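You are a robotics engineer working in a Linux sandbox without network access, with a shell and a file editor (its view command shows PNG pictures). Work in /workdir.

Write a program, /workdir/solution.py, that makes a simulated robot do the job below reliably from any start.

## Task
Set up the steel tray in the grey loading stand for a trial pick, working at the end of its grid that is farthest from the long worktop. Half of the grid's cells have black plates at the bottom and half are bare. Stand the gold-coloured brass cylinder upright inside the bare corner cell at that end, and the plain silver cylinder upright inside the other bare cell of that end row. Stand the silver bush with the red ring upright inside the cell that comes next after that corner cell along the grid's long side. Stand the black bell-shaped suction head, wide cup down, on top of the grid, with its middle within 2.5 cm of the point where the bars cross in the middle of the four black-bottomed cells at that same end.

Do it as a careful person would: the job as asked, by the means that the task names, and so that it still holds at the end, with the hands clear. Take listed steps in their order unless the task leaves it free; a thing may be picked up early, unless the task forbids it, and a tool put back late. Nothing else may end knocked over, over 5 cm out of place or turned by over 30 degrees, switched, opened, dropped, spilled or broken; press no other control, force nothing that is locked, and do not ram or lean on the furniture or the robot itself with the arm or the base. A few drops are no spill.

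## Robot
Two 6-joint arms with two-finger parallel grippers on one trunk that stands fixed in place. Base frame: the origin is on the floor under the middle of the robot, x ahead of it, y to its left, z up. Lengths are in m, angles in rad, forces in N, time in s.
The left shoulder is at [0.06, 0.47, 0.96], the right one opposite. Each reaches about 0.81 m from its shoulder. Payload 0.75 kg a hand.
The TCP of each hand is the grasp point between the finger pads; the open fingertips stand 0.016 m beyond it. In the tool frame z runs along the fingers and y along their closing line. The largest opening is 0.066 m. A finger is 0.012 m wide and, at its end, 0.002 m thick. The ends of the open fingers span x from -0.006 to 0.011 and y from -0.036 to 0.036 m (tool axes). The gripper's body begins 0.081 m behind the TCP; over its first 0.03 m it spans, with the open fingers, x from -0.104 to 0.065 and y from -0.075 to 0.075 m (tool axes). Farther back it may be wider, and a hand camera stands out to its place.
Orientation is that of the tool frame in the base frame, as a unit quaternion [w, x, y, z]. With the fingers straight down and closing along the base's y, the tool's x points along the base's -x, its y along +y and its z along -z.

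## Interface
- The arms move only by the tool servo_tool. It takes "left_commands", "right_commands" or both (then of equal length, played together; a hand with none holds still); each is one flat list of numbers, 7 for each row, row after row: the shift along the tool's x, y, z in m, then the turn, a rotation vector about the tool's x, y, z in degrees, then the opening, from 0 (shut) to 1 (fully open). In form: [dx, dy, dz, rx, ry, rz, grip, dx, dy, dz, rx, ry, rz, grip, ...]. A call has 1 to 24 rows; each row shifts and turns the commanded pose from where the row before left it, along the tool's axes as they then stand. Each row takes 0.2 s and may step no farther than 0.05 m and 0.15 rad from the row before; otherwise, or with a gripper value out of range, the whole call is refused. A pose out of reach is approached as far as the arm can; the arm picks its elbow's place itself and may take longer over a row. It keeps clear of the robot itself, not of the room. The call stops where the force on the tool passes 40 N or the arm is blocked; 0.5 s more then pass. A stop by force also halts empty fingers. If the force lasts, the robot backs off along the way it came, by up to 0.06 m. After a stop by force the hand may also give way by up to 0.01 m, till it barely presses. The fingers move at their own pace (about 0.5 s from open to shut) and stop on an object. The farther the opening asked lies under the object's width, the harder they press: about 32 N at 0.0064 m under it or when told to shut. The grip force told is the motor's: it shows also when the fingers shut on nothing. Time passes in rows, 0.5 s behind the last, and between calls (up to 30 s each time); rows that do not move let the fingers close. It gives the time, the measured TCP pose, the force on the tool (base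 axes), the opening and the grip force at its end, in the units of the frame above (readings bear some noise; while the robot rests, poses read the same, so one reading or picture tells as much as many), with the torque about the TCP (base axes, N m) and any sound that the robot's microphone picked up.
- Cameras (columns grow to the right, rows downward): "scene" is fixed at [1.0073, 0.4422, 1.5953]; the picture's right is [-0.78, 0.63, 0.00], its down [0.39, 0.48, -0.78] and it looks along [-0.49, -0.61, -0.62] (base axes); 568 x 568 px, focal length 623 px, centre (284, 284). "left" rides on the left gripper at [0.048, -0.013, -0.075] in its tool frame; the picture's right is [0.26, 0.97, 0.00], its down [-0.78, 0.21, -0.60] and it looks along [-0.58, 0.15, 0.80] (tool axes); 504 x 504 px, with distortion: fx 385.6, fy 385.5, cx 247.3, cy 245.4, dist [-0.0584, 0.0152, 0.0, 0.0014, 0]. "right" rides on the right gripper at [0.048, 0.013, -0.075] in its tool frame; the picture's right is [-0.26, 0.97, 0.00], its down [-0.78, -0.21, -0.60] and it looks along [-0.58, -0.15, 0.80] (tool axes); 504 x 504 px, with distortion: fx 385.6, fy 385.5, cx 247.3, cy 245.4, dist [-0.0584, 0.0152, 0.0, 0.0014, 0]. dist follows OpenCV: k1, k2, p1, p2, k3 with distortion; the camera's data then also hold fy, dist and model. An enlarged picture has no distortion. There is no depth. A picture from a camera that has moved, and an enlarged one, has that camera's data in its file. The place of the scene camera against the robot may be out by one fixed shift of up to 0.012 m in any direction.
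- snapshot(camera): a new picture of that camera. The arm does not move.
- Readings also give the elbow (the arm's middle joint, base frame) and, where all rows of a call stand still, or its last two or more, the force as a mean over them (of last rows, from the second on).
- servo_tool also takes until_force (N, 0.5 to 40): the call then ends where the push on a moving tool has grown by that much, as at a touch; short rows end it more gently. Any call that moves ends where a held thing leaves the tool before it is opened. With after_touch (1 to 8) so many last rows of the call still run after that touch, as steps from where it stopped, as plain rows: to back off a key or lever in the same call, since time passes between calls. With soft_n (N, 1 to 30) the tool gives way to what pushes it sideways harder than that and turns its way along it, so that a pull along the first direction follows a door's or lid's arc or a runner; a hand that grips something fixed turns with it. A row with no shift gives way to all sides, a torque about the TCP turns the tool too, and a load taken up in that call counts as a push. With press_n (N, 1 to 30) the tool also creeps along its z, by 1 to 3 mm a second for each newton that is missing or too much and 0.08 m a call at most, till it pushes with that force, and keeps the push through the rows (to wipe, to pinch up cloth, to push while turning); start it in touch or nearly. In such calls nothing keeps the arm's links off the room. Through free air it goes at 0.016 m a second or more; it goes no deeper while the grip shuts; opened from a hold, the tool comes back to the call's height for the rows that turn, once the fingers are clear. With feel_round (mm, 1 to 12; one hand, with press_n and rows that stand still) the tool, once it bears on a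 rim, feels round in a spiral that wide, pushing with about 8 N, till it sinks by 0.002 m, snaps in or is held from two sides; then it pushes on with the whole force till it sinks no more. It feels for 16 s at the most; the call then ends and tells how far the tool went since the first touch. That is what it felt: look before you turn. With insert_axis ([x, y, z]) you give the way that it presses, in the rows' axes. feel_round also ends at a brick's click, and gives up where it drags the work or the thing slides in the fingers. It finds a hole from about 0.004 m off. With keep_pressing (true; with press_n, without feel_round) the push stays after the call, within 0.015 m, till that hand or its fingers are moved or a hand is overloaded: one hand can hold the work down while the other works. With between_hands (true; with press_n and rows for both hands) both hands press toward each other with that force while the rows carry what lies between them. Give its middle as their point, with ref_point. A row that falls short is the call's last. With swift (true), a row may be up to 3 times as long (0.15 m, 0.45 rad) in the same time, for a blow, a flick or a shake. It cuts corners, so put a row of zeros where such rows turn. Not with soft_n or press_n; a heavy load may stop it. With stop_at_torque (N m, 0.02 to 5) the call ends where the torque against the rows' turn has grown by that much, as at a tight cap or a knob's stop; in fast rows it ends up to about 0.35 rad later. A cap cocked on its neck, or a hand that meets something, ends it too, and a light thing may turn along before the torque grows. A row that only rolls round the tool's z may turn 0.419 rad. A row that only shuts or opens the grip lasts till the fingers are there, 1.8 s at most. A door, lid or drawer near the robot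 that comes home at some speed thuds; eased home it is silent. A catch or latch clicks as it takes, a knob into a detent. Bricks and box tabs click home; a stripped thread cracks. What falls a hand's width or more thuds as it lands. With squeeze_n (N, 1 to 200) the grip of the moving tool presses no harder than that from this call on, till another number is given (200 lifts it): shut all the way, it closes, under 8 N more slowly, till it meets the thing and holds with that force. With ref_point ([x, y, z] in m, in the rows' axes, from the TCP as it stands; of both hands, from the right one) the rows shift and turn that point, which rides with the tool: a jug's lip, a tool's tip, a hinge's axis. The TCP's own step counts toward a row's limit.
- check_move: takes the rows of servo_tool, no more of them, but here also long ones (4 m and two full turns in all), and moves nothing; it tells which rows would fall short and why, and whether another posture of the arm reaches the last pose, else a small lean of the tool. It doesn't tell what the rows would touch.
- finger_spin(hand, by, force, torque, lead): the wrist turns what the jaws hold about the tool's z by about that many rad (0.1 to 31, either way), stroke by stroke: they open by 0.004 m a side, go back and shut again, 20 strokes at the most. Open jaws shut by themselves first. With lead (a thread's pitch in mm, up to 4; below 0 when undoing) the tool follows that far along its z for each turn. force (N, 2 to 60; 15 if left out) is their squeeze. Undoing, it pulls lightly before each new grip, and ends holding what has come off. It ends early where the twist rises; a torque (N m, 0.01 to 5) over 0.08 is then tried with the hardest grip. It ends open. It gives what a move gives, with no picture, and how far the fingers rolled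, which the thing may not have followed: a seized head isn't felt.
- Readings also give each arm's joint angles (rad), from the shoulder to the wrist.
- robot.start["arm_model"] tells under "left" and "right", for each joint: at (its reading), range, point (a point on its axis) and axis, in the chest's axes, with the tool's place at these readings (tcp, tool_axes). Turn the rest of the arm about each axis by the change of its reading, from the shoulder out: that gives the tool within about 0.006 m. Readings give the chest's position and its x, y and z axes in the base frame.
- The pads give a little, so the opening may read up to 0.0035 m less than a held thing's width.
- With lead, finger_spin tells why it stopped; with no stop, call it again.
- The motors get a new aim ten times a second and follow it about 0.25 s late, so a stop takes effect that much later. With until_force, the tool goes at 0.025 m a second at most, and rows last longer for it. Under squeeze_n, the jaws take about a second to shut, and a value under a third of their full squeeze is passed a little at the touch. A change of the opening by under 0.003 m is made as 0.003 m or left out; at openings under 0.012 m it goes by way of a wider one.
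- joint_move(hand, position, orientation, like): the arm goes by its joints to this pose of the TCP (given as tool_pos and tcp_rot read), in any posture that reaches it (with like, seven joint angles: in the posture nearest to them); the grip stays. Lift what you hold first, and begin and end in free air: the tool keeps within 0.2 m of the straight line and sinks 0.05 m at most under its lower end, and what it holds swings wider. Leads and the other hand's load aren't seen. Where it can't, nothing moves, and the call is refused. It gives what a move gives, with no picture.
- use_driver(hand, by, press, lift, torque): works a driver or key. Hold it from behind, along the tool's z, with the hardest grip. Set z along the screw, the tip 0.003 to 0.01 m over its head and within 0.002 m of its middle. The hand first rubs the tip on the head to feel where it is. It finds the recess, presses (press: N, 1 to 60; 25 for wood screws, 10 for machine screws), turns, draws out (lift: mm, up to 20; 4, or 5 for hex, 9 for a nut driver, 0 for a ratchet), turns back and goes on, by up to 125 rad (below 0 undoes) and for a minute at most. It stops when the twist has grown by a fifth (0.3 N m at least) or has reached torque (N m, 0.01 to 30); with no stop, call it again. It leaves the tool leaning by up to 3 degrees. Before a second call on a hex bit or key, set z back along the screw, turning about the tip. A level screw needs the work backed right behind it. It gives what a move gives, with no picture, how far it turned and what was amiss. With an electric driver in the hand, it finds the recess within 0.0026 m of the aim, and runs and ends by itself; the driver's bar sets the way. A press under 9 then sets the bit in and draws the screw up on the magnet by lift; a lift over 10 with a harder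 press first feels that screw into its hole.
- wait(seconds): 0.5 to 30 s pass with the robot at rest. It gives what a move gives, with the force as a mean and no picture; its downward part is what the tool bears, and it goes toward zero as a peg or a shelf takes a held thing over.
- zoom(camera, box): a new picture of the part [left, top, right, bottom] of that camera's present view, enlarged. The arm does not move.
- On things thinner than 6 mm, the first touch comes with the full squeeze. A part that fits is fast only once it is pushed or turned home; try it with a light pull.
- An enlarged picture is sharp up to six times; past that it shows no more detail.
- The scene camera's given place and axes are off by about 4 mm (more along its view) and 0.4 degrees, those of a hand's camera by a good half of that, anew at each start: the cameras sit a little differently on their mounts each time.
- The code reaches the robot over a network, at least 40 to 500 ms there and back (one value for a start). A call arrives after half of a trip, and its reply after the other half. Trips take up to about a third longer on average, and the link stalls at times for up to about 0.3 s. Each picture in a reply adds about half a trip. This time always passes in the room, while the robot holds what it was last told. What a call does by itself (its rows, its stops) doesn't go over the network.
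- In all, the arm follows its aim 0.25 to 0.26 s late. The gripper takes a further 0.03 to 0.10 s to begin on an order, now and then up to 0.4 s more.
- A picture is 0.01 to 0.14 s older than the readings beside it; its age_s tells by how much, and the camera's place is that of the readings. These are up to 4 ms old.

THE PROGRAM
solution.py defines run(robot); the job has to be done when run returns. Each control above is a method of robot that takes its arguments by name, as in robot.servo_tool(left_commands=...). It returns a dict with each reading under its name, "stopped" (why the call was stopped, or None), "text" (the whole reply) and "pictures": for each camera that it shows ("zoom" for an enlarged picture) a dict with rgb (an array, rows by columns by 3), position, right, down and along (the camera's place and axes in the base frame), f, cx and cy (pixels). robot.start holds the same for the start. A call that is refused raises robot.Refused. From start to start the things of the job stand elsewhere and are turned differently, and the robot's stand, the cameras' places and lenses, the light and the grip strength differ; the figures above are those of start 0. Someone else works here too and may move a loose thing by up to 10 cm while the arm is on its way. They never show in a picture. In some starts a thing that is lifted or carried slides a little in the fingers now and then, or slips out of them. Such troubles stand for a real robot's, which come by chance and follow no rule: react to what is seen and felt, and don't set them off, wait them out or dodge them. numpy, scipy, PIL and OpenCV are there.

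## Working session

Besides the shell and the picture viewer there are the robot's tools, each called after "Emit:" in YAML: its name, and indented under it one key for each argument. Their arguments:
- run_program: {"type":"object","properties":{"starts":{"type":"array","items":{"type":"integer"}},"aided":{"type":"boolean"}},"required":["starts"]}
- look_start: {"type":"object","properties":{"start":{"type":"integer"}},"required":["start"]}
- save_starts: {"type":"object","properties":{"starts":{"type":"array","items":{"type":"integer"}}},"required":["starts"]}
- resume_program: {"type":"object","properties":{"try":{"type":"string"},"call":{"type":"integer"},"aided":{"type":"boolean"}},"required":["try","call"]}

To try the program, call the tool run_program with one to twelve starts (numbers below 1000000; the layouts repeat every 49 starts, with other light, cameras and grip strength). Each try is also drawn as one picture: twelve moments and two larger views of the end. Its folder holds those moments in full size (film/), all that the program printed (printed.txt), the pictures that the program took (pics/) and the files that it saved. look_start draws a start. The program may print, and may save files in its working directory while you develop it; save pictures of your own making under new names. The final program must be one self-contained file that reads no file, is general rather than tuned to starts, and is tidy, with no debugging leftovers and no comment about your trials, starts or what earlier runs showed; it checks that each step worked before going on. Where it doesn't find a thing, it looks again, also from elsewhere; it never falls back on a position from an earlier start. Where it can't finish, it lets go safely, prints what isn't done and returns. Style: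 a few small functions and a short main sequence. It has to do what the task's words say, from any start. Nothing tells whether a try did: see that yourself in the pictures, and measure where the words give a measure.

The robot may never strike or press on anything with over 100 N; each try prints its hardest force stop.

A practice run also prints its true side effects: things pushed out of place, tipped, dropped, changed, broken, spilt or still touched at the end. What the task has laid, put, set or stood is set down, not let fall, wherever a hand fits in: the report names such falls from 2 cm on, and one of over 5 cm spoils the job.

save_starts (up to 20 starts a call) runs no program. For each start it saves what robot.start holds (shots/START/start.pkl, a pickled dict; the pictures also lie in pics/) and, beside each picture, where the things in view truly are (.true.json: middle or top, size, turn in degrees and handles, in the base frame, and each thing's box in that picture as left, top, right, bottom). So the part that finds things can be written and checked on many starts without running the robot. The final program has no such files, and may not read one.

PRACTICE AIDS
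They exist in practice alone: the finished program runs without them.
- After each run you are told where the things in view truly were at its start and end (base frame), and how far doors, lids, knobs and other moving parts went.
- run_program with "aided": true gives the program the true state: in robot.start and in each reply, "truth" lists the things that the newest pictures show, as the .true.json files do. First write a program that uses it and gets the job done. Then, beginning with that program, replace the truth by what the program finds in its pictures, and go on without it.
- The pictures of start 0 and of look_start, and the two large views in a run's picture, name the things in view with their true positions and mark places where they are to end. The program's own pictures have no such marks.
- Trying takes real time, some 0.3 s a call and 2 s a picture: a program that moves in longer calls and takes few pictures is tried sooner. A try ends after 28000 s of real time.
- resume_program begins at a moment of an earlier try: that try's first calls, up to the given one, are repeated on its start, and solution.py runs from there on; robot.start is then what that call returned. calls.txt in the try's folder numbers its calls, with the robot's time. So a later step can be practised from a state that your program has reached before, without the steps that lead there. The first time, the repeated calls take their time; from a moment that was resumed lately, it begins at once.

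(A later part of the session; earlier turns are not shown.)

```bash
cd /workdir && sed -n 1,520p dev/prog.py
```

```text
"""Sets up the steel tray for a trial pick: three parts into cells of its grid, the suction head on top of it.

Things are found by fitting the edges of their known shapes to the pictures. The scene camera tells roughly where they
are; the hand's camera then measures them, and the grid, against the fingers. A part that cannot go straight to its
place, because it has fallen over or stands too far out, is first stood up on the rim of the stand.
"""
import itertools
from collections import Counter, namedtuple

import cv2
import numpy as np
from scipy.spatial.transform import Rotation

UP = np.array([0.0, 0.0, 1.0])

# Heights in the loading stand: its rim, the guide bars, the grid's top, the deck round the grid, the cells' floor.
RIM_Z, BAR_Z, GRID_Z, DECK_Z, FLOOR_Z = 0.860, 0.845, 0.840, 0.830, 0.795
PLATE_Z = 0.803

# The grid's frame lies in the middle of its top, with x along its long side and y toward the black half. The robot
# works from the stand's free end, so x points to the long worktop and the end to be set up is the one at -x.
PITCH, CELL = np.array([0.0665, 0.0655]), 0.058
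FRAME = (0.0, -0.002), (0.224, 0.145)

# In that frame: the inner edges of the rim and the guide bars, and places by which a route passes the open corners.
RIM_X, RIM_Y, BAR_Y = -0.33, 0.22, 0.20
GATES = ((-0.378, 0.05), (-0.378, 0.265), (-0.2, 0.258), (-0.133, 0.25), (-0.133, 0.15), (-0.06, 0.2))

# The gripper, in the tool's frame: the middle of the pads, a finger's outline, the body as boxes (with a margin), and
# the side from which it comes to a part so that its camera sees that part.
FULL_OPENING = 0.066
PAD = np.array([0.0045, 0.0, 0.005])
FINGER = np.array([[0.016, 0.013, -0.015], [0.009, 0.001, 0.016], [0.0002, 0.0, 0.016], [-0.0122, 0.0, -0.045]])
BODY = (((-0.042, -0.085, -0.11), (0.042, 0.085, -0.071)), ((0.055, -0.03, -0.11), (0.073, 0.03, -0.073)),
        ((-0.115, -0.035, -0.16), (-0.055, 0.035, -0.09)), ((-0.05, -0.05, -0.24), (0.05, 0.05, -0.15)))
BACK = np.array([0.4, 0.0, -1.35])
ARM_LENGTH, WRIST_TO_TCP, EASY_TILT = 0.606, 0.2, np.radians(22)

# profile and rings are (radius, height) pairs: the part's wall, and the circles that show on it. grip is where the
# pads take it. colour tells whether it is gold, red-ringed, light and black. goal is in cells of the grid.
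Part = namedtuple("Part", "name side profile rings grip colour goal goal_z")
MIDDLE, ANY = UP * 0.03, np.nan
CYLINDER = ((0.0175, 0.0), (0.0175, 0.0595))
BUSH = ((0.0173, 0.0), (0.0173, 0.034), (0.0127, 0.038), (0.0127, 0.0565))
BUSH_RINGS = ((0.005, 0.0), *BUSH[:2], (0.0127, 0.043), (0.0127, 0.048), (0.0127, 0.0565), (0.005, 0.057))
BELL = ((0.028, 0.0), (0.028, 0.003), (0.0262, 0.009), (0.0222, 0.015), (0.018, 0.022), (0.015, 0.030),
        (0.0135, 0.038), (0.0135, 0.0475), (0.0283, 0.0476), (0.0283, 0.058))
BELL_RINGS = ((0.0245, -0.001), (0.028, 0.002), (0.0283, 0.0477), (0.0283, 0.058), (0.0062, 0.0635))
PARTS = (
    Part("brass cylinder", "right", CYLINDER, CYLINDER, 0.050, (1, ANY, ANY, ANY), (-2.5, -1.5), FLOOR_Z),
    Part("silver cylinder", "right", CYLINDER, CYLINDER, 0.050, (0, 0, 1, ANY), (-2.5, -0.5), FLOOR_Z),
    Part("red-ringed bush", "right", BUSH, BUSH_RINGS, 0.0515, (ANY, 1, ANY, ANY), (-1.5, -1.5), FLOOR_Z),
    Part("suction head", "left", BELL, BELL_RINGS, 0.049, (ANY, ANY, ANY, 1), (-2.0, 1.0), GRID_Z),
)

# A fit counts from MATCH on. A cost from IMPOSSIBLE on rules a posture out. TRIES is how often a part is gone for.
MATCH, IMPOSSIBLE, TRIES = 0.35, 100, 12


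class Trouble(Exception):
    """A step did not work out."""


# ---------------------------------------------------------------- geometry

def turn(rotation_vector):
    return Rotation.from_rotvec(rotation_vector).as_matrix()


def spin_between(R, S):
    return Rotation.from_matrix(R.T @ S).as_rotvec()


def unit(v):
    return v / (np.linalg.norm(v, axis=-1, keepdims=True) + 1e-12)


def level(v):
    return v * [1, 1, 0]


def lattice(*ranges):
    return np.array(np.meshgrid(*ranges, indexing="ij")).reshape(len(ranges), -1).T


def align(a, b):
    """The smallest turn that takes direction a to b."""
    return turn(unit(np.cross(a, b) + [1e-9, 0, 0]) * np.arccos(np.clip(a @ b, -1, 1)))


def tool_axes(heading, tilt):
    """The tool's axes with the fingers down, then tilted toward that heading with the hand's camera underneath."""
    return Rotation.from_euler("ZY", np.stack(np.broadcast_arrays(heading, np.pi - tilt), -1)).as_matrix()


class Pose(namedtuple("Pose", "p R")):
    """A place and its axes; `a @ b` chains two of them, and calling one carries points out of its frame."""

    def __call__(self, points):
        return points @ self.R.T + self.p

    def __matmul__(self, other):
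        return Pose(self(other.p), self.R @ other.R)

    def inverse(self):
        return Pose(-self.p @ self.R, self.R.T)

    @property
    def axis(self):
        return self.R[:, 2]


def upright(p):
    return Pose(np.array(p, float), np.eye(3))


def posed(middle, axis):
    """The pose of a part, whose origin is its foot, from its middle and its axis."""
    return Pose(middle - MIDDLE[2] * axis, align(UP, axis))


def camera_pose(picture):
    axes = np.array([picture[k] for k in ("right", "down", "along")]).T
    return Pose(np.array(picture["position"], float), Rotation.from_matrix(axes).as_matrix())


# ---------------------------------------------------------------- pictures

class View:
    """A picture with its edges, taken by a camera at a known pose."""

    def __init__(self, picture, camera):
        self.picture, self.camera = picture, camera
        self.rgb = cv2.GaussianBlur(picture["rgb"].astype(np.float32), (0, 0), 0.8)
        self.size = np.array(self.rgb.shape[1::-1])
        tone = 16 * np.sqrt(self.rgb + 8)
        gx, gy = (cv2.Sobel(tone, cv2.CV_32F, *order) / 8 for order in ((1, 0), (0, 1)))
        xx, yy, xy = (gx * gx).mean(2), (gy * gy).mean(2), (gx * gy).mean(2)
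        self.strength = np.sqrt(np.hypot(xx - yy, 2 * xy))
        self.angle = 0.5 * np.arctan2(2 * xy, xx - yy)
        v, u = np.indices(self.angle.shape, np.float32)
        beside = [cv2.remap(self.strength, u + k * np.cos(self.angle), v + k * np.sin(self.angle), cv2.INTER_LINEAR)
                  for k in (-1, 1)]
        crest = (self.strength >= np.maximum(*beside)) * np.clip((self.strength - 0.8) / 3, 0, 1)
        self.crests = {0: np.stack([crest * np.cos(self.angle - k * np.pi / 12) ** 16 for k in range(12)])}

    def project(self, points):
        c = self.picture
        local = self.camera.inverse()(points)
        depth = np.maximum(local[..., 2], 0.01)
        x, y = local[..., 0] / depth, local[..., 1] / depth
        if c.get("dist") is not None:
            k1, k2, p1, p2 = c["dist"][:4]
            r2 = x * x + y * y
            gain = 1 + r2 * (k1 + k2 * r2)
            x, y = x * gain + 2 * p1 * x * y + p2 * (r2 + 2 * x * x), y * gain + 2 * p2 * x * y + p1 * (r2 + 2 * y * y)
        return np.stack([c["f"] * x + c["cx"] - 0.5, c.get("fy", c["f"]) * y + c["cy"] - 0.5], -1)

    def inside(self, uv):
        return ((uv > 1) & (uv < self.size - 2)).all(-1)

    def pixel(self, uv):
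        ij = np.clip(np.rint(uv), 0, self.size - 1).astype(np.intp)
        return ij[..., 1], ij[..., 0]

    def trace(self, points, tangents):
        """Where edge points fall in the picture, and the edges' normals there."""
        uv = self.project(points)
        return uv, unit(self.project(points + 1e-4 * tangents) - uv)[..., ::-1] * [-1, 1]

    def support(self, uv, normal, slack):
        """How clearly (0 to 1) the picture has an edge with that normal within `slack` pixels of each point."""
        if slack not in self.crests:
            spread = self.crests[0]
            for r in {int(np.ceil(share * slack)) for share in (0.4, 0.7, 1.0)}:
                disc = cv2.getStructuringElement(cv2.MORPH_ELLIPSE, (2 * r + 1, 2 * r + 1))
                grown = np.stack([cv2.dilate(layer, disc) for layer in self.crests[0]])
                spread = np.maximum(spread, grown * (1 - 0.5 * (r / (slack + 1)) ** 2))
            self.crests[slack] = spread
        layer = np.rint(np.arctan2(normal[..., 1], normal[..., 0]) * 12 / np.pi).astype(np.intp) % 12
        return self.crests[slack][(layer, *self.pixel(uv))] * self.inside(uv)

    def nearest_edges(self, uv, normal, reach):
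        """For each point, how far along its normal the likeliest edge lies, and how much that edge counts."""
        steps = np.arange(-reach, reach + 0.1, 0.5)
        probe = (uv[:, None] + steps[:, None] * normal[:, None]).astype(np.float32)
        power = cv2.remap(self.strength, probe[..., 0], probe[..., 1], cv2.INTER_CUBIC).clip(0)
        peak = (power > 1) & (power >= np.roll(power, 1, 1)) & (power > np.roll(power, -1, 1))
        peak[:, [0, -1]] = False
        aligned = np.cos(self.angle[self.pixel(probe)] - np.arctan2(normal[:, 1:], normal[:, :1])) ** 16
        merit = peak * self.inside(probe) * aligned * power / (power + 3) * np.exp(-0.5 * (steps / reach) ** 2)
        return steps[merit.argmax(1)], merit.max(1)


# ---------------------------------------------------------------- shapes

def radius_at(part, height):
    radii, heights = np.transpose(part.profile)
    return np.interp(height, heights, radii, 0, 0)


def part_solid(part, spacing):
    points = lattice(*[np.arange(-0.03, 0.031, spacing)] * 2, np.arange(0, 0.06, spacing))
    return points[np.hypot(points[:, 0], points[:, 1]) < radius_at(part, points[:, 2])]


def gripper_solid(width):
    depth, across, outer, side = lattice(np.geomspace(0.012, 0.1, 9) - 0.012, (-1, 1), (0, 1), (-1, 1)).T
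    fingers = np.c_[PAD[0] + across * (0.005 + 0.22 * depth), side * (width / 2 + outer * (0.003 + 0.3 * depth)),
                    0.017 - depth]
    boxes = [lattice(*[np.linspace(a, b, int((b - a) / 0.03) + 2) for a, b in zip(*box)]) for box in BODY]
    return np.vstack([fingers, *boxes])


def part_edges(part, eye, spacing=0.002):
    """The edges of a part that can be seen from `eye`, as points and tangents, all in the part's frame."""
    bearing, edges = np.arctan2(eye[1], eye[0]), []
    for r, z in part.rings:
        a = bearing + np.linspace(0, 2 * np.pi, int(2 * np.pi * r / spacing), endpoint=False)
        edges.append(np.c_[r * np.cos(a), r * np.sin(a), z + 0 * a, -np.sin(a), np.cos(a), 0 * a])
    for (r0, z0), (r1, z1) in zip(part.profile, part.profile[1:]):
        slope = (r1 - r0) / (z1 - z0)
        grazing = (r0 + slope * (eye[2] - z0)) / np.hypot(*eye[:2])
        z = np.arange(z0 + spacing / 2, z1, spacing)
        for a in bearing + np.arccos(grazing) * np.array([-1, 1]) if abs(grazing) < 1 else ():
            spoke = np.array([np.cos(a), np.sin(a)])
            edges.append(np.c_[np.outer(r0 + slope * (z - z0), spoke), z, np.tile([*slope * spoke, 1], (len(z), 1))])
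    points, tangents = np.hsplit(np.vstack(edges), 2)
    rays = points[:, None] + unit(eye - points)[:, None] * np.arange(0.002, 0.08, 0.002)[:, None]
    hidden = np.hypot(rays[..., 0], rays[..., 1]) < radius_at(part, rays[..., 2]) - 0.0004
    return points[~hidden.any(1)], tangents[~hidden.any(1)]


def finger_corners(width):
    return [(FINGER + [0, width / 2, 0]) * [1, side, 1] for side in (-1, 1)]


def finger_edges(width):
    edges = [np.c_[np.linspace(a, b, 20)[1:-1], np.tile(unit(b - a), (18, 1))]
             for corners in finger_corners(width) for a, b in zip(corners, corners[1:])]
    return np.hsplit(np.vstack(edges), 2)


def grid_edges(view, grid, covers=()):
    """The edges of the grid's top, evenly spread over the picture, but not in glare or behind the `covers`."""
    boxes = [(PITCH * cell, np.full(2, CELL / 2)) for cell in lattice(np.arange(-2.5, 3), np.arange(-1.5, 2))]
    edges = []
    for (middle, half), side, axis in itertools.product([*boxes, FRAME], (-1, 1), (0, 1)):
        along = np.arange(-half[axis], half[axis], 0.001)
        edge = np.tile([*middle, 0, 1 - axis, axis, 0], (len(along), 1))
        edge[:, axis] += along
        edge[:, 1 - axis] += side * half[1 - axis]
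        edges.append(edge)
    points, tangents = np.hsplit(np.vstack(edges), 2)
    covered = cv2.erode((view.rgb.min(2) > 245).astype(np.uint8), np.ones((9, 9)))
    for polygon in covers:
        cv2.fillConvexPoly(covered, cv2.convexHull(view.project(polygon).clip(-4000, 4000).astype(np.int32)), 1)
    uv = view.project(grid(points))
    length = np.linalg.norm(view.project(grid(points + 0.001 * tangents)) - uv, axis=1)
    run = np.cumsum(length * view.inside(uv) * (covered[view.pixel(uv)] == 0))
    kept = np.diff(run // 7, prepend=0) > 0
    return points[kept], tangents[kept]


class Terrain:
    """How high the stand, and the given parts on it, rise at each place."""
    STEP, SIZE = 0.002, 600

    def __init__(self, grid, poses):
        self.grid = grid
        xy = (np.moveaxis(np.indices((self.SIZE, self.SIZE)), 0, -1) - self.SIZE // 2) * self.STEP
        rim = (xy[..., 0] < RIM_X) | (np.abs(xy[..., 1]) > RIM_Y)
        cell = ((np.abs(xy % PITCH - PITCH / 2) < CELL / 2) & (np.abs(xy) < [3, 2] * PITCH)).all(-1)
        frame = (np.abs(xy - FRAME[0]) < FRAME[1]).all(-1)
        self.map = np.select([rim, np.abs(xy[..., 1]) > BAR_Y, cell, frame], [RIM_Z, BAR_Z, FLOOR_Z, GRID_Z], DECK_Z)
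        for part, pose in poses.items():
            points = pose(part_solid(part, 0.0015))
            np.maximum.at(self.map, self.index(points), points[:, 2])

    def index(self, points):
        ij = np.rint(self.grid.inverse()(points) / self.STEP).astype(np.intp) + self.SIZE // 2
        return ij[..., 0].clip(0, self.SIZE - 1), ij[..., 1].clip(0, self.SIZE - 1)

    def height(self, points, margin=0.0):
        """The greatest height within the margin round each point."""
        around = unit(lattice((-1, 0, 1), (-1, 0, 1), [0])) * margin if margin else [0]
        return np.max([self.map[self.index(points + d)] for d in around], 0)

    def gap(self, solid, margin=0.0):
        return (solid[..., 2] - self.height(solid, margin)).min(-1)


# ---------------------------------------------------------------- fitting shapes to a picture

def nudged(pose, change, pivot):
    R = turn(change[3:])
    return Pose(pivot + R @ (pose.p - pivot) + change[:3], R @ pose.R)


def polish(view, edges, guess, doubt, pivot, change):
    """Robust least squares: improves a change (shift, turn) of the guess, and tells how well the edges then match."""
    points, tangents = edges
    for reach in (8, 5, 3, 2, 2):
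        pose = nudged(guess, change, pivot)
        uv, normal = view.trace(pose(points), tangents @ pose.R.T)
        offset, merit = view.nearest_edges(uv, normal, reach)
        slopes = np.array([((view.project(nudged(guess, change + d, pivot)(points)) - uv) * normal).sum(1)
                           for d in 1e-4 * np.eye(6)]) / 1e-4
        step = np.zeros(6)
        for _ in range(5):
            weighted = slopes * merit / (4 + 4 * ((offset - step @ slopes) / (0.3 * reach + 0.2)) ** 2)
            step = np.linalg.solve(weighted @ slopes.T + np.diag(doubt ** -2), weighted @ offset - change / doubt ** 2)
        change = change + step
    pose = nudged(guess, change, pivot)
    return change, view.support(*view.trace(pose(points), tangents @ pose.R.T), 1).mean()


def fit(view, edges, guess, doubt, pivot, tries=6000):
    """The pose near `guess` at which the edges match the picture best, and that match (0 to 1).

    doubt tells how far the guess may be off: along the three axes, and about them through `pivot`.
    """
    points, tangents = edges
    if len(points) < 20:
        return guess, 0.0
    rng, doubt = np.random.default_rng(tries), np.array(doubt) + 1e-7
    few = rng.permutation(len(points))[:100]
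    arms = guess(points[few]) - pivot
    normal = view.trace(arms + pivot, tangents[few] @ guess.R.T)[1]

    def merit(changes, slack):
        moved = arms @ turn(changes[:, 3:]).transpose(0, 2, 1) + pivot + changes[:, None, :3]
        return view.support(view.project(moved), normal, slack).mean(1) - 0.003 * ((changes / doubt) ** 2).sum(1)

    changes = rng.normal(size=(tries, 6)) * doubt
    for slack, keep in ((10, 200), (6, 100), (4, 50), (3, 6)):
        merits = np.concatenate([merit(batch, slack) for batch in np.array_split(changes, len(changes) // 2000 + 1)])
        best = changes[np.argsort(-merits)[:keep]]
        changes = np.repeat(best, tries // 2 // keep, 0)
        changes = np.vstack([best, changes + rng.normal(size=changes.shape) * doubt * 0.025 * slack])
    change, match = max((polish(view, edges, guess, doubt, pivot, c) for c in best), key=lambda result: result[1])
    return nudged(guess, change, pivot), match


def fit_part(view, part, pose, doubt):
    """The part's pose near the given one, which may be off by `doubt` (m), and how well its edges match there."""
    doubt = np.r_[np.broadcast_to(doubt, 3), [8 * np.max(doubt)] * 3]
    for share, tries in ((1.0, 6000), (0.5, 600), (0.3, 300)):
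        points, tangents = part_edges(part, pose.inverse()(view.camera.p))
        shown = view.inside(view.project(pose(points))) & (pose(points)[:, 2] > GRID_Z - 0.02)
        pose, match = fit(view, (points[shown], tangents[shown]), pose, share * doubt, pose(UP * 0.04), tries)
    return pose, match


def colour_match(view, part, pose, shifts=np.zeros((1, 3))):
    """How well (0 to 1) the colours agree with the part's, if it were at that pose plus each of the shifts."""
    eye = pose.inverse()(view.camera.p)
    a = np.arctan2(eye[1], eye[0]) + np.linspace(-0.9, 0.9, 5)

    def colours(*rings):
        points = np.vstack([np.c_[r * np.cos(a), r * np.sin(a), z + 0 * a] for r, z in rings])
        return np.moveaxis(view.rgb[view.pixel(view.project(pose(points) + shifts[:, None]))], -1, 0)

    wall = colours(*[(radius_at(part, z), z) for z in (0.026, 0.040, 0.047, 0.054)])
    r, g, b = wall[..., 5:]
    gold = ((np.minimum(r, g) - b) / (g + b + 20)).mean(1)
    r, g, b = colours((0.0127, 0.0455))
    red = ((r - g - 1.5 * np.maximum(g - b, 0)) / (r + g + 20)).mean(1)
    light = np.maximum(np.median(colours((0.011, 0.058)).max(0), 1), 1.6 * np.median(wall.max(0), 1))
    darkest = np.percentile(wall.max(0), 25, axis=1)
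    seen = np.clip([(gold - 0.08) / 0.12, (red - 0.06) / 0.12, (light - 100) / 50, (95 - darkest) / 30], 0, 1)
    return np.nanprod(1 - np.abs(seen.T - part.colour), axis=1)


Sighting = namedtuple("Sighting", "sure pose")


def recognise(view, part, guess, doubt):
    """Like fit_part, but the colours count as well."""
    pose, match = fit_part(view, part, guess, doubt)
    LOG('recognise', part.name, pose(MIDDLE), pose.axis.round(2), match, colour_match(view, part, pose)[0])
    return Sighting(match * colour_match(view, part, pose)[0], pose)


def surest(sightings):
    return max(sightings, key=lambda sighting: sighting.sure, default=Sighting(0.0, None))


def spot(view, part, middles, axes=UP[None]):
    """The few poses, out of these middles and axes, at which the picture looks most as if the part were there."""
    slack = int(np.ceil(0.0013 * view.picture["f"] / np.linalg.norm(middles.mean(0) - view.camera.p) - 0.3))
    merit = np.zeros((len(middles), len(axes)))
    tiles = np.unique((middles - middles.min(0)) // 0.12, axis=0, return_inverse=True)[1].ravel()
    for tile, k in itertools.product(range(tiles.max() + 1), range(len(axes))):
        pose = posed(middles[tiles == tile].mean(0), axes[k])
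        shifts = middles[tiles == tile] - pose(MIDDLE)
        points, tangents = part_edges(part, pose.inverse()(view.camera.p), 0.004)
        normal = view.trace(pose(points), tangents @ pose.R.T)[1]
        shape = view.support(view.project(pose(points) + shifts[:, None]), normal, slack).mean(1)
        merit[tiles == tile, k] = shape * (0.3 + 0.7 * colour_match(view, part, pose, shifts))
    enough = 0.6 * merit.max()
    for _ in range(4):
        i, k = np.unravel_index(merit.argmax(), merit.shape)
        if merit[i, k] >= enough:
            yield posed(middles[i], axes[k])
        merit[np.ix_(np.linalg.norm(middles - middles[i], axis=1) < 0.025, axes @ axes[k] > 0.85)] = 0


def shows_its_button(view, pose):
    """The suction head's two ends look alike, but for the bright button: is that seen where this pose has it?"""
    eye = pose.inverse()(view.camera.p)
    end = lattice((-0.002, 0.002), (-0.002, 0.002), [0.0635 if eye[2] > 0 else 0])
    return (view.rgb[view.pixel(view.project(pose(end)))].max() > 90) == (eye[2] > 0)


def recognise_fallen(view, part, near):
    """Finds the part near that point, whichever way it lies."""
    z = np.linspace(1, -1, 500)[:275 if part.profile == CYLINDER else None]
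    bearing = np.arange(len(z)) * np.pi * (3 - np.sqrt(5))
    axes = np.c_[np.sqrt(1 - z * z) * np.cos(bearing), np.sqrt(1 - z * z) * np.sin(bearing), z]
    middles = near + lattice(*[np.arange(-0.026, 0.027, 0.002)] * 2, [0]) @ view.camera.R.T
    found = [recognise(view, part, guess, 0.008) for guess in spot(view, part, middles, axes)]
    found += [recognise(view, part, sighting.pose, 0.012) for sighting in found]
    return surest(sighting for sighting in found if part.profile != BELL or shows_its_button(view, sighting.pose))


# ---------------------------------------------------------------- the scene camera

class Scene:
    """The fixed camera. It finds the grid first, which also tells how far its own height is off."""

    def __init__(self, robot):
        self.robot, self.shift = robot, np.zeros(3)
        self.refresh()
        self.grid = self.find_grid()
        self.before, self.poses = self.whole, {}

    def view(self, picture):
        return View(picture, upright(self.shift) @ camera_pose(picture))

    def refresh(self):
        self.whole = self.view(self.robot.snapshot(camera="scene")["pictures"]["scene"])

    def zoom(self, point, radius):
        size = self.whole.size[0]
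        half = radius * self.whole.picture["f"] / np.linalg.norm(point - self.whole.camera.p)
        half = int(np.clip(half, size / 12, size / 2))
        u, v = np.clip(self.whole.project(point), half, size - half).astype(int).tolist()
        reply = self.robot.zoom(camera="scene", box=[u - half, v - half, u + half, v + half])
        return self.view(reply["pictures"]["zoom"])

    def likeliest_tray(self, places, R):
        """The place at which black plates show best under one half of a bright grid, and how well (-1 to 1)."""
        view = self.whole
        darkest = cv2.blur(cv2.erode(np.log(view.rgb.max(2) + 10), np.ones((7, 7))), (5, 5))
        top = lattice(np.arange(-0.24, 0.25, 0.02), np.arange(-0.16, 0.17, 0.02), [0])
        eye = ((view.camera.p - places) @ R)[:, None]
        bottom = (top + (top - eye) * (GRID_Z - PLATE_Z) / eye[..., 2:])[..., :2]
        black = (np.abs(top[:, :2]) < [3, 2] * PITCH - 0.004).all(-1)
        black = black & (np.abs(bottom - [0, 1] * PITCH) < [3, 1] * PITCH).all(-1)
        uv = view.project(places[:, None] + top @ R.T)
        shown = view.inside(uv)
        a, b = (unit(shown * (q - (q * shown).sum(1, keepdims=True) / (shown.sum(1, keepdims=True) + 1e-6)))
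                for q in (-darkest[view.pixel(uv)], black))
        likeness = (a * b).sum(1) * (shown.mean(1) > 0.6)
        return likeness.max(), Pose(places[likeness.argmax()], R)

    def find_grid(self):
        places = lattice(np.arange(0.4, 1.0, 0.012), np.arange(-0.4, 0.4, 0.012), [GRID_Z])
        neighbours = lattice([-1, 0, 1], [-1, 0, 1], [0]) * [*PITCH, 0]
        for radius in (0.2, 0.16, 0.25):
            turns = turn(np.outer(np.radians(np.arange(-20, 21, 5)), UP))
            grid = max((self.likeliest_tray(places, R) for R in turns), key=lambda found: found[0])[1]
            view = self.zoom(grid(np.array([-0.06, 0, 0])), radius)
            grid, match = fit(view, grid_edges(view, grid), grid, [0.015, 0.015, 0.004, 0, 0, 0.05], grid.p, 20000)
            grid = self.likeliest_tray(grid(neighbours), grid.R)[1]
            LOG('scene grid', grid.p, match)
            self.shift += UP * (GRID_Z - grid.p[2]) * (match > MATCH)
            self.refresh()
            if match > MATCH:
                return Pose(level(grid.p) + UP * GRID_Z, grid.R)
        raise Trouble("the grid was not found")

    def places(self, step):
        """Where the middle of a part can be on the stand."""
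        places = self.grid(lattice(np.arange(-0.45, 0.25, step), np.arange(-0.34, 0.34, step), [0]))
        return level(places) + np.outer(Terrain(self.grid, {}).height(places), UP) + MIDDLE

    def rim_places(self):
        places = self.places(0.002)
        return places[places[:, 2] > RIM_Z + 0.01] * [1, 1, 0] + UP * RIM_Z + MIDDLE

    def inspect(self, part, guess):
        return recognise(self.zoom(guess(MIDDLE), 0.07), part, guess, (0.005, 0.005, 0))

    def where_it_was(self, part):
        return [self.inspect(part, self.poses[part])] if part in self.poses else []

    def on_the_rim(self, part):
        return [self.inspect(part, guess) for guess in spot(self.whole, part, self.rim_places())]

    def where_it_changed(self, part):
        change = np.abs(np.sqrt(self.whole.rgb + 8) - np.sqrt(self.before.rgb + 8)).max(2)
        places = self.places(0.005)
        uv = self.whole.project(places)
        merit = cv2.GaussianBlur(np.clip(change - 0.3, 0, 1), (0, 0), 8)[self.whole.pixel(uv)] * self.whole.inside(uv)
        for _ in range(8):
            near = places[merit.argmax()]
            if merit.max() > 0.4:
                LOG('change', near, merit.max())
                yield recognise_fallen(self.zoom(near, 0.07), part, near)
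            merit[np.linalg.norm((places - near) * [1, 1, 2], axis=1) < 0.05] = 0

    def find(self, part, searches):
        """Tries these searches till one is sure of the part; notes its pose, and tells whether it was found."""
        best = surest([])
        for search in searches:
            if best.sure < MATCH + 0.1:
                best = surest([best, *search(part)])
        if best.sure > MATCH:
```

```bash
cd /workdir && sed -n 520,1000p dev/prog.py
```

```text
        if best.sure > MATCH:
            self.poses[part] = self.right_way_up(part, best.pose)
        return best.sure > MATCH

    def right_way_up(self, part, pose):
        """A cylinder's ends look alike. Its top is the end that was so before, or the one that toppled forward."""
        before = self.poses.get(part, pose)
        top = 4 * level(before.axis) + UP + 0.4 * unit(level(self.goal(part).p - before.p))
        return posed(pose(MIDDLE), -pose.axis) if part.profile == CYLINDER and pose.axis @ top < 0 else pose

    def terrain(self, without):
        return Terrain(self.grid, {part: pose for part, pose in self.poses.items() if part is not without})

    def goal(self, part):
        return upright(self.grid(np.array([*PITCH * part.goal, part.goal_z - GRID_Z])))

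    def in_place(self, part):
        pose = self.poses.get(part)
        return bool(pose) and pose.axis[2] > 0.99 and np.abs(pose.p - self.goal(part).p).max() < 0.014


# ---------------------------------------------------------------- an arm

class Hand:
    """One arm with its camera. Its poses are the motors' readings, put right by what the camera saw of the grid."""

    def __init__(self, robot, side):
        self.robot, self.side, self.opening = robot, side, FULL_OPENING
        self.shoulder = np.add(robot.start["chest position"], robot.start["arm_model"][side]["point"][1])
        self.offset, self.twist, self.mount_error = np.zeros(3), np.eye(3), upright([0, 0, 0])
        self.surveyed = False
        self.read(robot.start)
        self.command = self.reading
        self.mount = self.reading.inverse() @ camera_pose(robot.start["pictures"][side])

    def read(self, reply):
        w, x, y, z = reply[self.side + "_tcp_rot"]
        self.reading = Pose(np.array(reply[self.side + "_tool_pos"]), Rotation.from_quat([x, y, z, w]).as_matrix())
        self.width = reply[self.side + "_gripper_width"]

    @property
    def pose(self):
        return Pose(self.reading.p + self.offset, self.reading.R @ self.twist)

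    @property
    def aim(self):
        return self.command.p + self.offset

    def outward(self, point):
        return unit(level(point - self.shoulder))

    def distance(self, point):
        return np.linalg.norm(level(point - self.shoulder), axis=-1)

    def leaning(self, point, tilt):
        out = self.outward(point)
        return tool_axes(np.arctan2(out[..., 1], out[..., 0]), tilt)

    def effort(self, p, R):
        """What these tool poses cost: their turn from the easiest posture, and the arm's stretch.

        The wrist can neither be straight nor bend over backward, nor roll all the way round.
        """
        fingers = R @ self.twist[2]
        wrist = p - self.offset - WRIST_TO_TCP * fingers - self.shoulder
        reach = np.linalg.norm(wrist, axis=-1)
        forearm_slope = np.arcsin(wrist[..., 2] / reach) - np.arccos(np.minimum(reach / ARM_LENGTH, 1))
        ahead, down = (fingers * unit(level(wrist))).sum(-1), -fingers[..., 2]
        bent = ahead * np.sin(forearm_slope) + down * np.cos(forearm_slope)
        straight = ahead * np.cos(forearm_slope) - down * np.sin(forearm_slope)
        angle = np.arccos(np.clip(((self.leaning(p, EASY_TILT) * R).sum((-2, -1)) - 1) / 2, -1, 1))
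        barred = (reach > 0.595) | (bent < 0.12) | (straight > 0.965) | (straight < -0.4) | (angle > 2.3) | (down < 0.35)
        return angle + 40 * np.maximum(reach - 0.575, 0) + 12 * np.maximum(0.8 - down, 0) ** 2 + IMPOSSIBLE * barred

    def posture(self, point, tilt=EASY_TILT):
        """The tool's axes at that point, leaning outward as nearly by `tilt` as the arm can."""
        tilts = np.radians(np.arange(10, 65))
        R = self.leaning(point, tilts)
        return R[np.argmin(self.effort(point, R) + 2 * np.abs(tilts - tilt))]

    def servo(self, rows, **how):
        """Plays the rows; tells whether the arm could follow them all."""
        reply = self.robot.servo_tool(**{self.side + "_commands": np.ravel(rows).tolist()}, **how)
        self.read(reply)
        if reply["stopped"] or "out of reach" in reply["text"]:
            LOG('SHORT', [line for line in reply["text"].split("\n") if "out of reach" in line])
            self.command = self.reading
        if reply["stopped"]:
            raise Trouble(reply["stopped"])
        return "out of reach" not in reply["text"]

    def move(self, p, R=None, opening=None, step=0.03):
        """Moves the aim along a straight line. The soft arm comes to rest up to a centimetre or two off it."""
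        start = self.command
        self.command = Pose(p - self.offset, start.R if R is None else R @ self.twist.T)
        self.opening = self.opening if opening is None else min(opening, FULL_OPENING)
        shift, spin = self.command.p - start.p, spin_between(start.R, self.command.R)
        n = int(max(np.linalg.norm(shift) / step, np.linalg.norm(spin) / 0.11)) + 1
        rows = [[*shift @ start.R @ turn(spin * i / n) / n, *np.degrees(spin / n), self.opening / FULL_OPENING]
                for i in range(n)]
        return all(self.servo(rows[first:first + 24]) for first in range(0, n, 24))

    def shift(self, by, **how):
        self.move(self.aim + by, **how)

    def grip(self, opening):
        self.move(self.aim, opening=opening)

    def rise(self, z):
        """Goes straight up till the tool is at least that high."""
        if self.pose.p[2] < z:
            self.move(level(self.aim) + UP * (z + 0.012) + 0.002 * self.outward(self.aim), step=0.012)
        for _ in range(3):
            if self.pose.p[2] < z - 0.004:
                self.shift(UP * (z - self.pose.p[2]), step=0.012)

    def touch_down(self, steps):
        """Sinks till the tool lags behind its aim, because what it holds has met the ground; then eases off."""
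        lag = self.pose.p[2] - self.aim[2]
        for _ in range(steps):
            self.shift(-UP * 0.004)
            LOG('touch', self.pose.p, self.pose.p[2] - self.aim[2])
            if self.pose.p[2] - self.aim[2] > lag + 0.0045:
                break
        self.move(level(self.aim) + UP * (self.pose.p[2] - 0.002))

    def park(self):
        spot = self.shoulder * [1, 0.9, 1] + [0.21, 0, 0.11]
        R = self.leaning(spot, 0.2)
        self.rise(RIM_Z + 0.11 + 0.03 * np.linalg.norm(spin_between(self.pose.R, self.posture(self.pose.p))))
        if not self.move(spot, R, FULL_OPENING, step=0.04):
            x, y, z, w = Rotation.from_matrix(R).as_quat().tolist()
            self.read(self.robot.joint_move(hand=self.side, position=spot.tolist(), orientation=[w, x, y, z]))
            self.command = Pose(spot, R)

    def look(self):
        picture = self.robot.snapshot(camera=self.side)["pictures"][self.side]
        self.reading = camera_pose(picture) @ self.mount.inverse()
        return View(picture, self.pose @ self.mount_error @ self.mount)

    def find_fingers(self, view):
        """Learns from the open fingers in the picture how the camera really sits on the hand."""
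        seen, match = fit(view, finger_edges(self.width), self.pose, [0.003] * 6, self.pose.p)
        LOG('fingers', (self.pose.inverse() @ seen).p, match)
        if match > MATCH:
            self.mount_error = seen.inverse() @ self.pose @ self.mount_error
            view.camera = self.pose @ self.mount_error @ self.mount
        return match > MATCH

    def find_grid(self, view, grid, doubt, covers=()):
        """Learns from the grid in the picture where the hand really is."""
        behind = np.array([[0.03, 0.04, -0.06], [-0.015, 0.03, -0.06]])
        fingers = [self.pose(np.vstack([corners, (behind + [0, self.width / 2, 0]) * [1, side, 1]]))
                   for side, corners in zip((-1, 1), finger_corners(self.width))]
        edges = grid_edges(view, grid, [*fingers, *covers])
        seen, match = fit(view, edges, grid, [doubt] * 3 + [5 * doubt] * 3, self.pose.p, int(5e8 * doubt ** 2))
        true = grid @ seen.inverse() @ self.pose
        LOG('grid', true.p - self.pose.p, np.degrees(spin_between(self.pose.R, true.R)).round(1), match, len(edges[0]))
        if match > MATCH:
            self.offset, self.twist = true.p - self.reading.p, self.reading.R.T @ true.R
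            view.camera = self.pose @ self.mount_error @ self.mount
        return match > MATCH

    def hover(self, point, back=0.09, height=0.15):
        """Looks at a point from above and behind."""
        spot = level(point) - back * self.outward(point) + UP * (max(point[2] - 0.03, GRID_Z) + height)
        self.move(spot + UP * 0.025, self.posture(spot + UP * 0.03), FULL_OPENING)
        self.move(spot)
        return self.look()


# ---------------------------------------------------------------- looking with the hands

def survey(hand, scene):
    """Looks at the grid with the empty hand, to learn how far its readings are off."""
    goal = scene.goal(next(part for part in PARTS if part.side == hand.side))
    for back, height in ((0.09, 0.15), (0.13, 0.18), (0.06, 0.13)):
        if not hand.surveyed:
            view = hand.hover(goal.p, back, height)
            hand.surveyed = hand.find_fingers(view) and hand.find_grid(view, scene.grid, 0.01)
    if not hand.surveyed:
        raise Trouble("the hand's camera did not find the grid")


def along_the_rim(hand, scene, part):
    """Looks for a part along the hand's side of the rim."""
    survey(hand, scene)
    places = scene.rim_places()
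    for x, y in ((-0.38, 0.02), (-0.38, 0.2), (-0.22, 0.27), (-0.04, 0.27)):
        middle = scene.grid(np.array([x, np.copysign(y, hand.shoulder[1]), 0.05]))
        view = hand.hover(middle, 0.16, 0.17)
        near = places[np.linalg.norm(places - middle, axis=1) < 0.13]
        yield surest(recognise(view, part, guess, (0.005, 0.005, 0.003)) for guess in spot(view, part, near))
    hand.park()


def find_parts(hands, scene, parts):
    """Finds these parts anew; those that are nowhere to be seen are struck from the scene."""
    scene.refresh()
    for part in parts:
        if not (scene.find(part, [scene.where_it_was, scene.on_the_rim, scene.where_it_changed])
                or scene.find(part, [lambda lost: along_the_rim(hands[lost.side], scene, lost)])):
            scene.poses.pop(part, None)
    if all(part in scene.poses for part in parts):
        scene.before = scene.whole


def examine(hand, scene, part):
    """Measures a part that is not standing on the rim from close by."""
    view = hand.hover(scene.poses[part](MIDDLE), 0.1, 0.12)
    hand.find_grid(view, scene.grid, 0.005)
    scene.find(part, [lambda _: [recognise_fallen(view, part, scene.poses[part](MIDDLE))]])


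def sight(hand, part, guess, doubt):
    """The part's pose as the hand's camera sees it."""
    pose, match = fit_part(hand.look(), part, guess, doubt)
    LOG('sight', part.name, pose(MIDDLE) - guess(MIDDLE), np.degrees(np.cross(guess.axis, pose.axis)).round(1), match)
    if match < MATCH:
        raise Trouble("it is not where it was expected")
    return pose


# ---------------------------------------------------------------- planning a move

# A grip: the height on the part at which the pads lie, the fingers' opening before it, and the angles between the
# fingers and the part's downward direction that it allows. A plan takes a part from `start` to `target` in one grip.
Grip = namedtuple("Grip", "height width opening angles cost")
Plan = namedtuple("Plan", "cost grip angle start pick_axes target place_axes")


def grips(part):
    foot, top = 2 * part.profile[0][0], 2 * part.profile[-1][0]
    from_above, from_below = np.radians(np.arange(-94, 95, 2)), np.radians(np.arange(90, 271, 4))
    return (Grip(part.grip, top, min(top + 0.02, FULL_OPENING), from_above, 0.0),
            Grip(part.grip + 0.005, top, top + 0.009, from_above, 0.6), Grip(0.008, foot, foot + 0.01, from_below, 0.0))


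def easiest_postures(hand, terrain, grip, opening, middle, frame, tilts):
    """For each of the grip's angles, the cheapest way round to hold a part there: cost, tool's axes, part's axis."""
    angles, headings = lattice(np.arange(len(tilts)), np.radians(np.arange(0, 360, 10))).T
    angles = angles.astype(int)
    R = frame @ tool_axes(headings, tilts[angles])
    axis = -(R * np.c_[np.sin(grip.angles), 0 * tilts, np.cos(grip.angles)][angles, None]).sum(-1)
    p = middle + (grip.height - MIDDLE[2]) * axis - R @ PAD
    cost = np.max([hand.effort(p + d, R) for d in (0, UP * 0.035, 0.06 * R @ BACK + UP * 0.02)], 0)
    free = cost < IMPOSSIBLE
    solid = gripper_solid(opening) @ R[free].transpose(0, 2, 1) + p[free, None]
    gap = np.min([terrain.gap(solid + d * R[free, None] @ BACK) for d in (0, 0.012, 0.025, 0.05)], 0)
    cost[free] += 60 * np.maximum(0.003 - gap, 0) + IMPOSSIBLE * (gap < -0.003)
    cost += 3 * np.abs(axis @ hand.outward(middle))
    best = cost.reshape(len(tilts), -1).argmin(1) + np.arange(len(tilts)) * 36
    return cost[best], R[best], axis[best]


def best_plan(hand, terrain, part, pose, feet, lying, limit):
    """The cheapest way to take the part and to stand it, or lay it, on one of these places."""
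    plans = []
    for grip in grips(part):
        taking, pick_axes, _ = easiest_postures(hand, terrain, grip, grip.opening, pose(MIDDLE), pose.R, grip.angles)
        tilts = grip.angles - lying * np.sign(np.sin(grip.angles)) * np.pi / 2
        for foot in feet if taking.min() < IMPOSSIBLE else ():
            middle = foot + (UP * part.profile[0][0] if lying else MIDDLE)
            putting, place_axes, axis = easiest_postures(hand, terrain, grip, grip.width + 0.006, middle, np.eye(3), tilts)
            total = taking + putting + IMPOSSIBLE * (putting > limit) + grip.cost + 2 * np.linalg.norm(middle - pose.p)
            k = total.argmin()
            plans.append(Plan(total[k], grip, grip.angles[k], pose, pick_axes[k], posed(middle, axis[k]), place_axes[k]))
    return min(plans, key=lambda plan: plan.cost, default=None)


def plan_move(hand, owner, scene, part):
    """Plans to put the part in its place; failing that, to stand it or lay it on the rim within its owner's reach."""
    terrain, pose = scene.terrain(without=part), scene.poses[part]
    line = [(-0.385, y) for y in np.arange(-0.24, 0.25, 0.06)] + list(lattice(np.arange(-0.34, -0.1, 0.05), (-0.27, 0.27)))
    rim = scene.grid(np.c_[line, [RIM_Z - GRID_Z] * len(line)])
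    rim = rim[(np.abs(owner.distance(rim) - 0.48) < 0.12) & (terrain.height(rim, 0.03) + terrain.height(rim, 0.06) < 2 * RIM_Z + 0.01)]
    for feet, lying, limit in (([scene.goal(part).p], False, 1.2), (rim, False, 6), (rim, True, 6))[hand is not owner:]:
        plan = best_plan(hand, terrain, part, pose, feet, lying, limit)
        if plan and plan.cost < IMPOSSIBLE:
            LOG('plan', plan.cost, plan.grip.height, np.degrees(plan.angle), 'pick', plan.pick_axes[:, 2].round(2), plan.pick_axes[:, 0].round(2), 'to', plan.target.p, plan.target.axis.round(2), plan.place_axes[:, 2].round(2))
            return plan
    raise Trouble("the fingers cannot get at it")


def plan_route(hand, scene, terrain, part, start, end):
    """Places some 5 cm apart, on a way that keeps off the stand's open corners and the other parts."""
    def sampled(corners):
        legs = [np.linspace(a, b, int(np.linalg.norm(b - a) / 0.005) + 2)[1:] for a, b in zip(corners, corners[1:])]
        return np.vstack([corners[0], *legs])

    def cost(points):
        x, y, _ = scene.grid.inverse()(points).T
        hole = (x > RIM_X - 0.02) & (x < -0.285 + 0.55 * (np.abs(y) - 0.07)) & (np.abs(y) > 0.07)
        blocked = terrain.height(points, part.profile[0][0] + 0.012) > RIM_Z + 0.005
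        ground = terrain.height(points)
        hard_to_reach = (ground < DECK_Z) | (ground < RIM_Z) & (hand.distance(points) > 0.63)
        return (1 + 6 * (hole & (np.abs(y) < RIM_Y + 0.015)) + 15 * blocked + 2 * hard_to_reach).sum()

    gates = scene.grid(np.array([(x, np.copysign(y, hand.shoulder[1]), 0) for x, y in GATES]))
    vias = [via for n in range(3) for via in itertools.permutations(gates, n)]
    points = min((sampled(level(np.array([start, *via, end]))) for via in vias), key=cost)
    return points[np.linspace(0, len(points) - 1, max(len(points) // 11, 1) + 2).astype(int)]


# ---------------------------------------------------------------- the steps of a move

def pick(hand, part, plan):
    """Takes the part, and gives its pose in the tool's frame."""
    pose, R, hold = plan.start, plan.pick_axes, UP * plan.grip.height
    hand.move(pose(hold) + R @ (0.07 * BACK - PAD) + UP * 0.06, R, plan.grip.opening)
    hand.move(pose(hold) + R @ (0.045 * BACK - PAD), R, step=0.02)
    pose = sight(hand, part, pose, 0.01)
    R = align(plan.start.axis, pose.axis) @ R
    for _ in range(4):
        hand.shift(pose(hold) + R @ (0.022 * BACK - PAD) - hand.pose.p, R=R, step=0.015)
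        before, pose = pose, sight(hand, part, pose, 0.004)
        if np.linalg.norm(pose(hold) - before(hold)) < 0.006:
            break
    for _ in range(3):
        miss = pose(hold) - hand.pose(PAD)
        if np.linalg.norm(miss) > 0.0015:
            hand.shift(miss, step=0.01)
    LOG('miss', pose(hold) - hand.pose(PAD))
    hand.grip(0)
    if abs(hand.width - plan.grip.width) > 0.006:
        raise Trouble("the fingers did not close on it")
    held = hand.pose.inverse() @ sight(hand, part, pose, 0.004)
    LOG('held', held(hold) - PAD, hand.width)
    if np.linalg.norm(held(hold) - PAD) > 0.008:
        raise Trouble("the grip is askew")
    return held


def draw_out(hand, scene, held):
    """Rights a part that is down in a cell, brings it to the cell's middle and feels for the way out."""
    pose, up = hand.pose @ held, UP * np.sign((hand.pose @ held).axis[2])
    local = scene.grid.inverse()(pose(MIDDLE))
    middle = scene.grid(np.r_[(local[:2] // PITCH + 0.5) * PITCH, local[2] + 0.008])
    R = align(pose.axis, up) @ hand.pose.R
    for _ in range(4):
        hand.shift(middle - R @ held(MIDDLE) - hand.pose.p, R=R, step=0.005)
        LOG('centre', hand.pose(held(MIDDLE)) - middle)
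    hand.servo(np.zeros((2, 7)), press_n=6, feel_round=6, insert_axis=(UP @ hand.pose.R).tolist())
    hand.command = hand.reading
    LOG('drawn', hand.pose(held(MIDDLE)) - middle)
    if hand.pose(held(MIDDLE))[2] < GRID_Z + 0.025:
        raise Trouble("it is caught under the bars")


def carry(hand, scene, part, held, plan):
    """Brings the part over its target, low above the stand, and turns it on the way as it is to be set down."""
    terrain = scene.terrain(without=part)
    route = plan_route(hand, scene, terrain, part, hand.pose(held(MIDDLE)), plan.target(MIDDLE))
    tilt = np.clip(plan.angle, EASY_TILT, 2 * EASY_TILT)
    turns = [hand.pose.R, *[hand.posture(place + UP * (RIM_Z + 0.075), tilt) for place in route[1:-1]],
             align(plan.place_axes @ held.axis, plan.target.axis) @ plan.place_axes]
    stops = [Pose(place - level(R @ held(MIDDLE)), R) for place, R in zip(route, turns)]
    solid = np.vstack([held(part_solid(part, 0.005)), gripper_solid(hand.width)])

    def safe_height(a, b):
        spin = spin_between(a.R, b.R)
        swept = np.vstack([Pose(a.p + t * (b.p - a.p), a.R @ turn(t * spin))(solid) for t in np.linspace(0, 1, 12)])
        return 0.02 + 0.012 * max(np.linalg.norm(spin) - 0.3, 0) - terrain.gap(swept, 0.012)

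    legs = [safe_height(a, b) for a, b in zip(stops, stops[1:])]
    hand.rise(legs[0])
    for stop, height in zip(stops[1:], np.maximum(legs, [*legs[1:], 0])):
        by = stop.p + UP * height - hand.pose.p
        # Friction holds a rising arm below its aim, and lets go of it as soon as the arm reaches outward.
        if by @ hand.outward(stop.p) > 0.005 and by[2] < 0.01:
            by[2] -= max(hand.aim[2] - hand.pose.p[2] - 0.004, 0)
        hand.shift(by, R=stop.R, step=0.016)
        LOG('carry', hand.pose.p - stop.p - UP * height, stop.p + UP * height, hand.pose.p[2] - hand.aim[2])


def line_up(hand, scene, part, held, target):
    """Measures how the part now sits in the fingers and where the hand is, and turns the part as its target asks."""
    view = hand.look()
    pose, match = fit_part(view, part, hand.pose @ held, 0.01)
    LOG('inhand', (hand.pose.inverse() @ pose)(MIDDLE) - held(MIDDLE), np.degrees(np.cross(pose.axis, (hand.pose @ held).axis)).round(1), match)
    if match < MATCH:
        raise Trouble("it is not seen in the fingers")
    held = hand.pose.inverse() @ pose
    hand.find_grid(view, scene.grid, 0.005, [pose(part_solid(part, 0.005))])
    axis = hand.pose.R @ held.axis
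    LOG('lean', np.degrees(np.cross(axis, target.axis)).round(1))
    if axis @ target.axis < np.cos(0.05):
        hand.shift(UP * 0.005, R=align(axis, target.axis) @ hand.command.R @ hand.twist)
    return held


def set_down(hand, scene, part, held, target):
    """Lowers the part onto its target till it rests there, and lets go."""
    start = hand.pose.p[2]
    for _ in range(3):
        held = line_up(hand, scene, part, held, target)
        drop = hand.pose(held(MIDDLE))[2] - target(MIDDLE)[2]
        for height in np.arange(0.005, drop - 0.003, 0.012)[::-1]:
            miss = target(MIDDLE) + UP * height - hand.pose(held(MIDDLE))
            if miss[2] < -0.03:
                break
            hand.shift(miss, step=0.008)
            LOG('down', hand.pose(held(MIDDLE)) - target(MIDDLE), height, hand.pose.p[2] - hand.aim[2])
        else:
            hand.touch_down(10)
        if hand.pose(held(MIDDLE))[2] < target(MIDDLE)[2] + 0.022:
            return let_go(hand)
        hand.rise(start)
    raise Trouble("something is in its way")


def let_go(hand):
    hand.grip(hand.width + 0.009)
    hand.rise(hand.pose.p[2] + 0.035)


def move_part(hands, scene, part):
    """Takes the part one move nearer to its place; tells whether it has been set down there."""
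    owner, pose = hands[part.side], scene.poses[part]
    hand = min(hands.values(), key=lambda h: min(h.distance(pose.p), 1) * (h is not owner or h.distance(pose.p) > 0.72))
    survey(hand, scene)
    if pose.axis[2] < 0.99 or pose.p[2] < RIM_Z - 0.005:
        examine(hand, scene, part)
    plan = plan_move(hand, owner, scene, part)
    held = pick(hand, part, plan)
    scene.refresh()
    for other in [other for other in scene.poses if other is not part and not scene.in_place(other)]:
        scene.find(other, [scene.where_it_was, scene.on_the_rim])
    if plan.start(MIDDLE)[2] < GRID_Z + 0.001:
        draw_out(hand, scene, held)
    carry(hand, scene, part, held, plan)
    set_down(hand, scene, part, held, plan.target)
    scene.poses[part] = plan.target
    hand.park()
    return scene.in_place(part)


def back_off(hand):
    """Sets down whatever the hand still holds, and parks it."""
    for _ in range(3):
        try:
            if hand.opening == 0:
                hand.grip(0)
                if hand.width > 0.015:
                    hand.touch_down(35)
                hand.grip(hand.width + 0.009 if hand.width > 0.015 else FULL_OPENING)
            return hand.park()
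        except (Trouble, hand.robot.Refused):
            continue


def run(robot):
    hands = {side: Hand(robot, side) for side in ("left", "right")}
    for hand in hands.values():
        back_off(hand)
    scene, set_in_place, tries = Scene(robot), set(), Counter()
    while True:
        part = None
        try:
            find_parts(hands, scene, [part for part in PARTS if tries[part] < TRIES or part in scene.poses])
            set_in_place = {part for part in set_in_place if scene.in_place(part)}
            part = next((part for part in PARTS if part not in set_in_place and tries[part] < TRIES), None)
            if not part:
                break
            tries[part] += 1 if part in scene.poses else TRIES // 2
            if part in scene.poses and move_part(hands, scene, part):
                set_in_place.add(part)
        except (Trouble, robot.Refused) as trouble:
            LOG('TROUBLE', part and part.name, str(trouble))
            for hand in hands.values():
                back_off(hand)
    for part in PARTS:
        if part not in set_in_place:
            print("Not done:", part.name)
```

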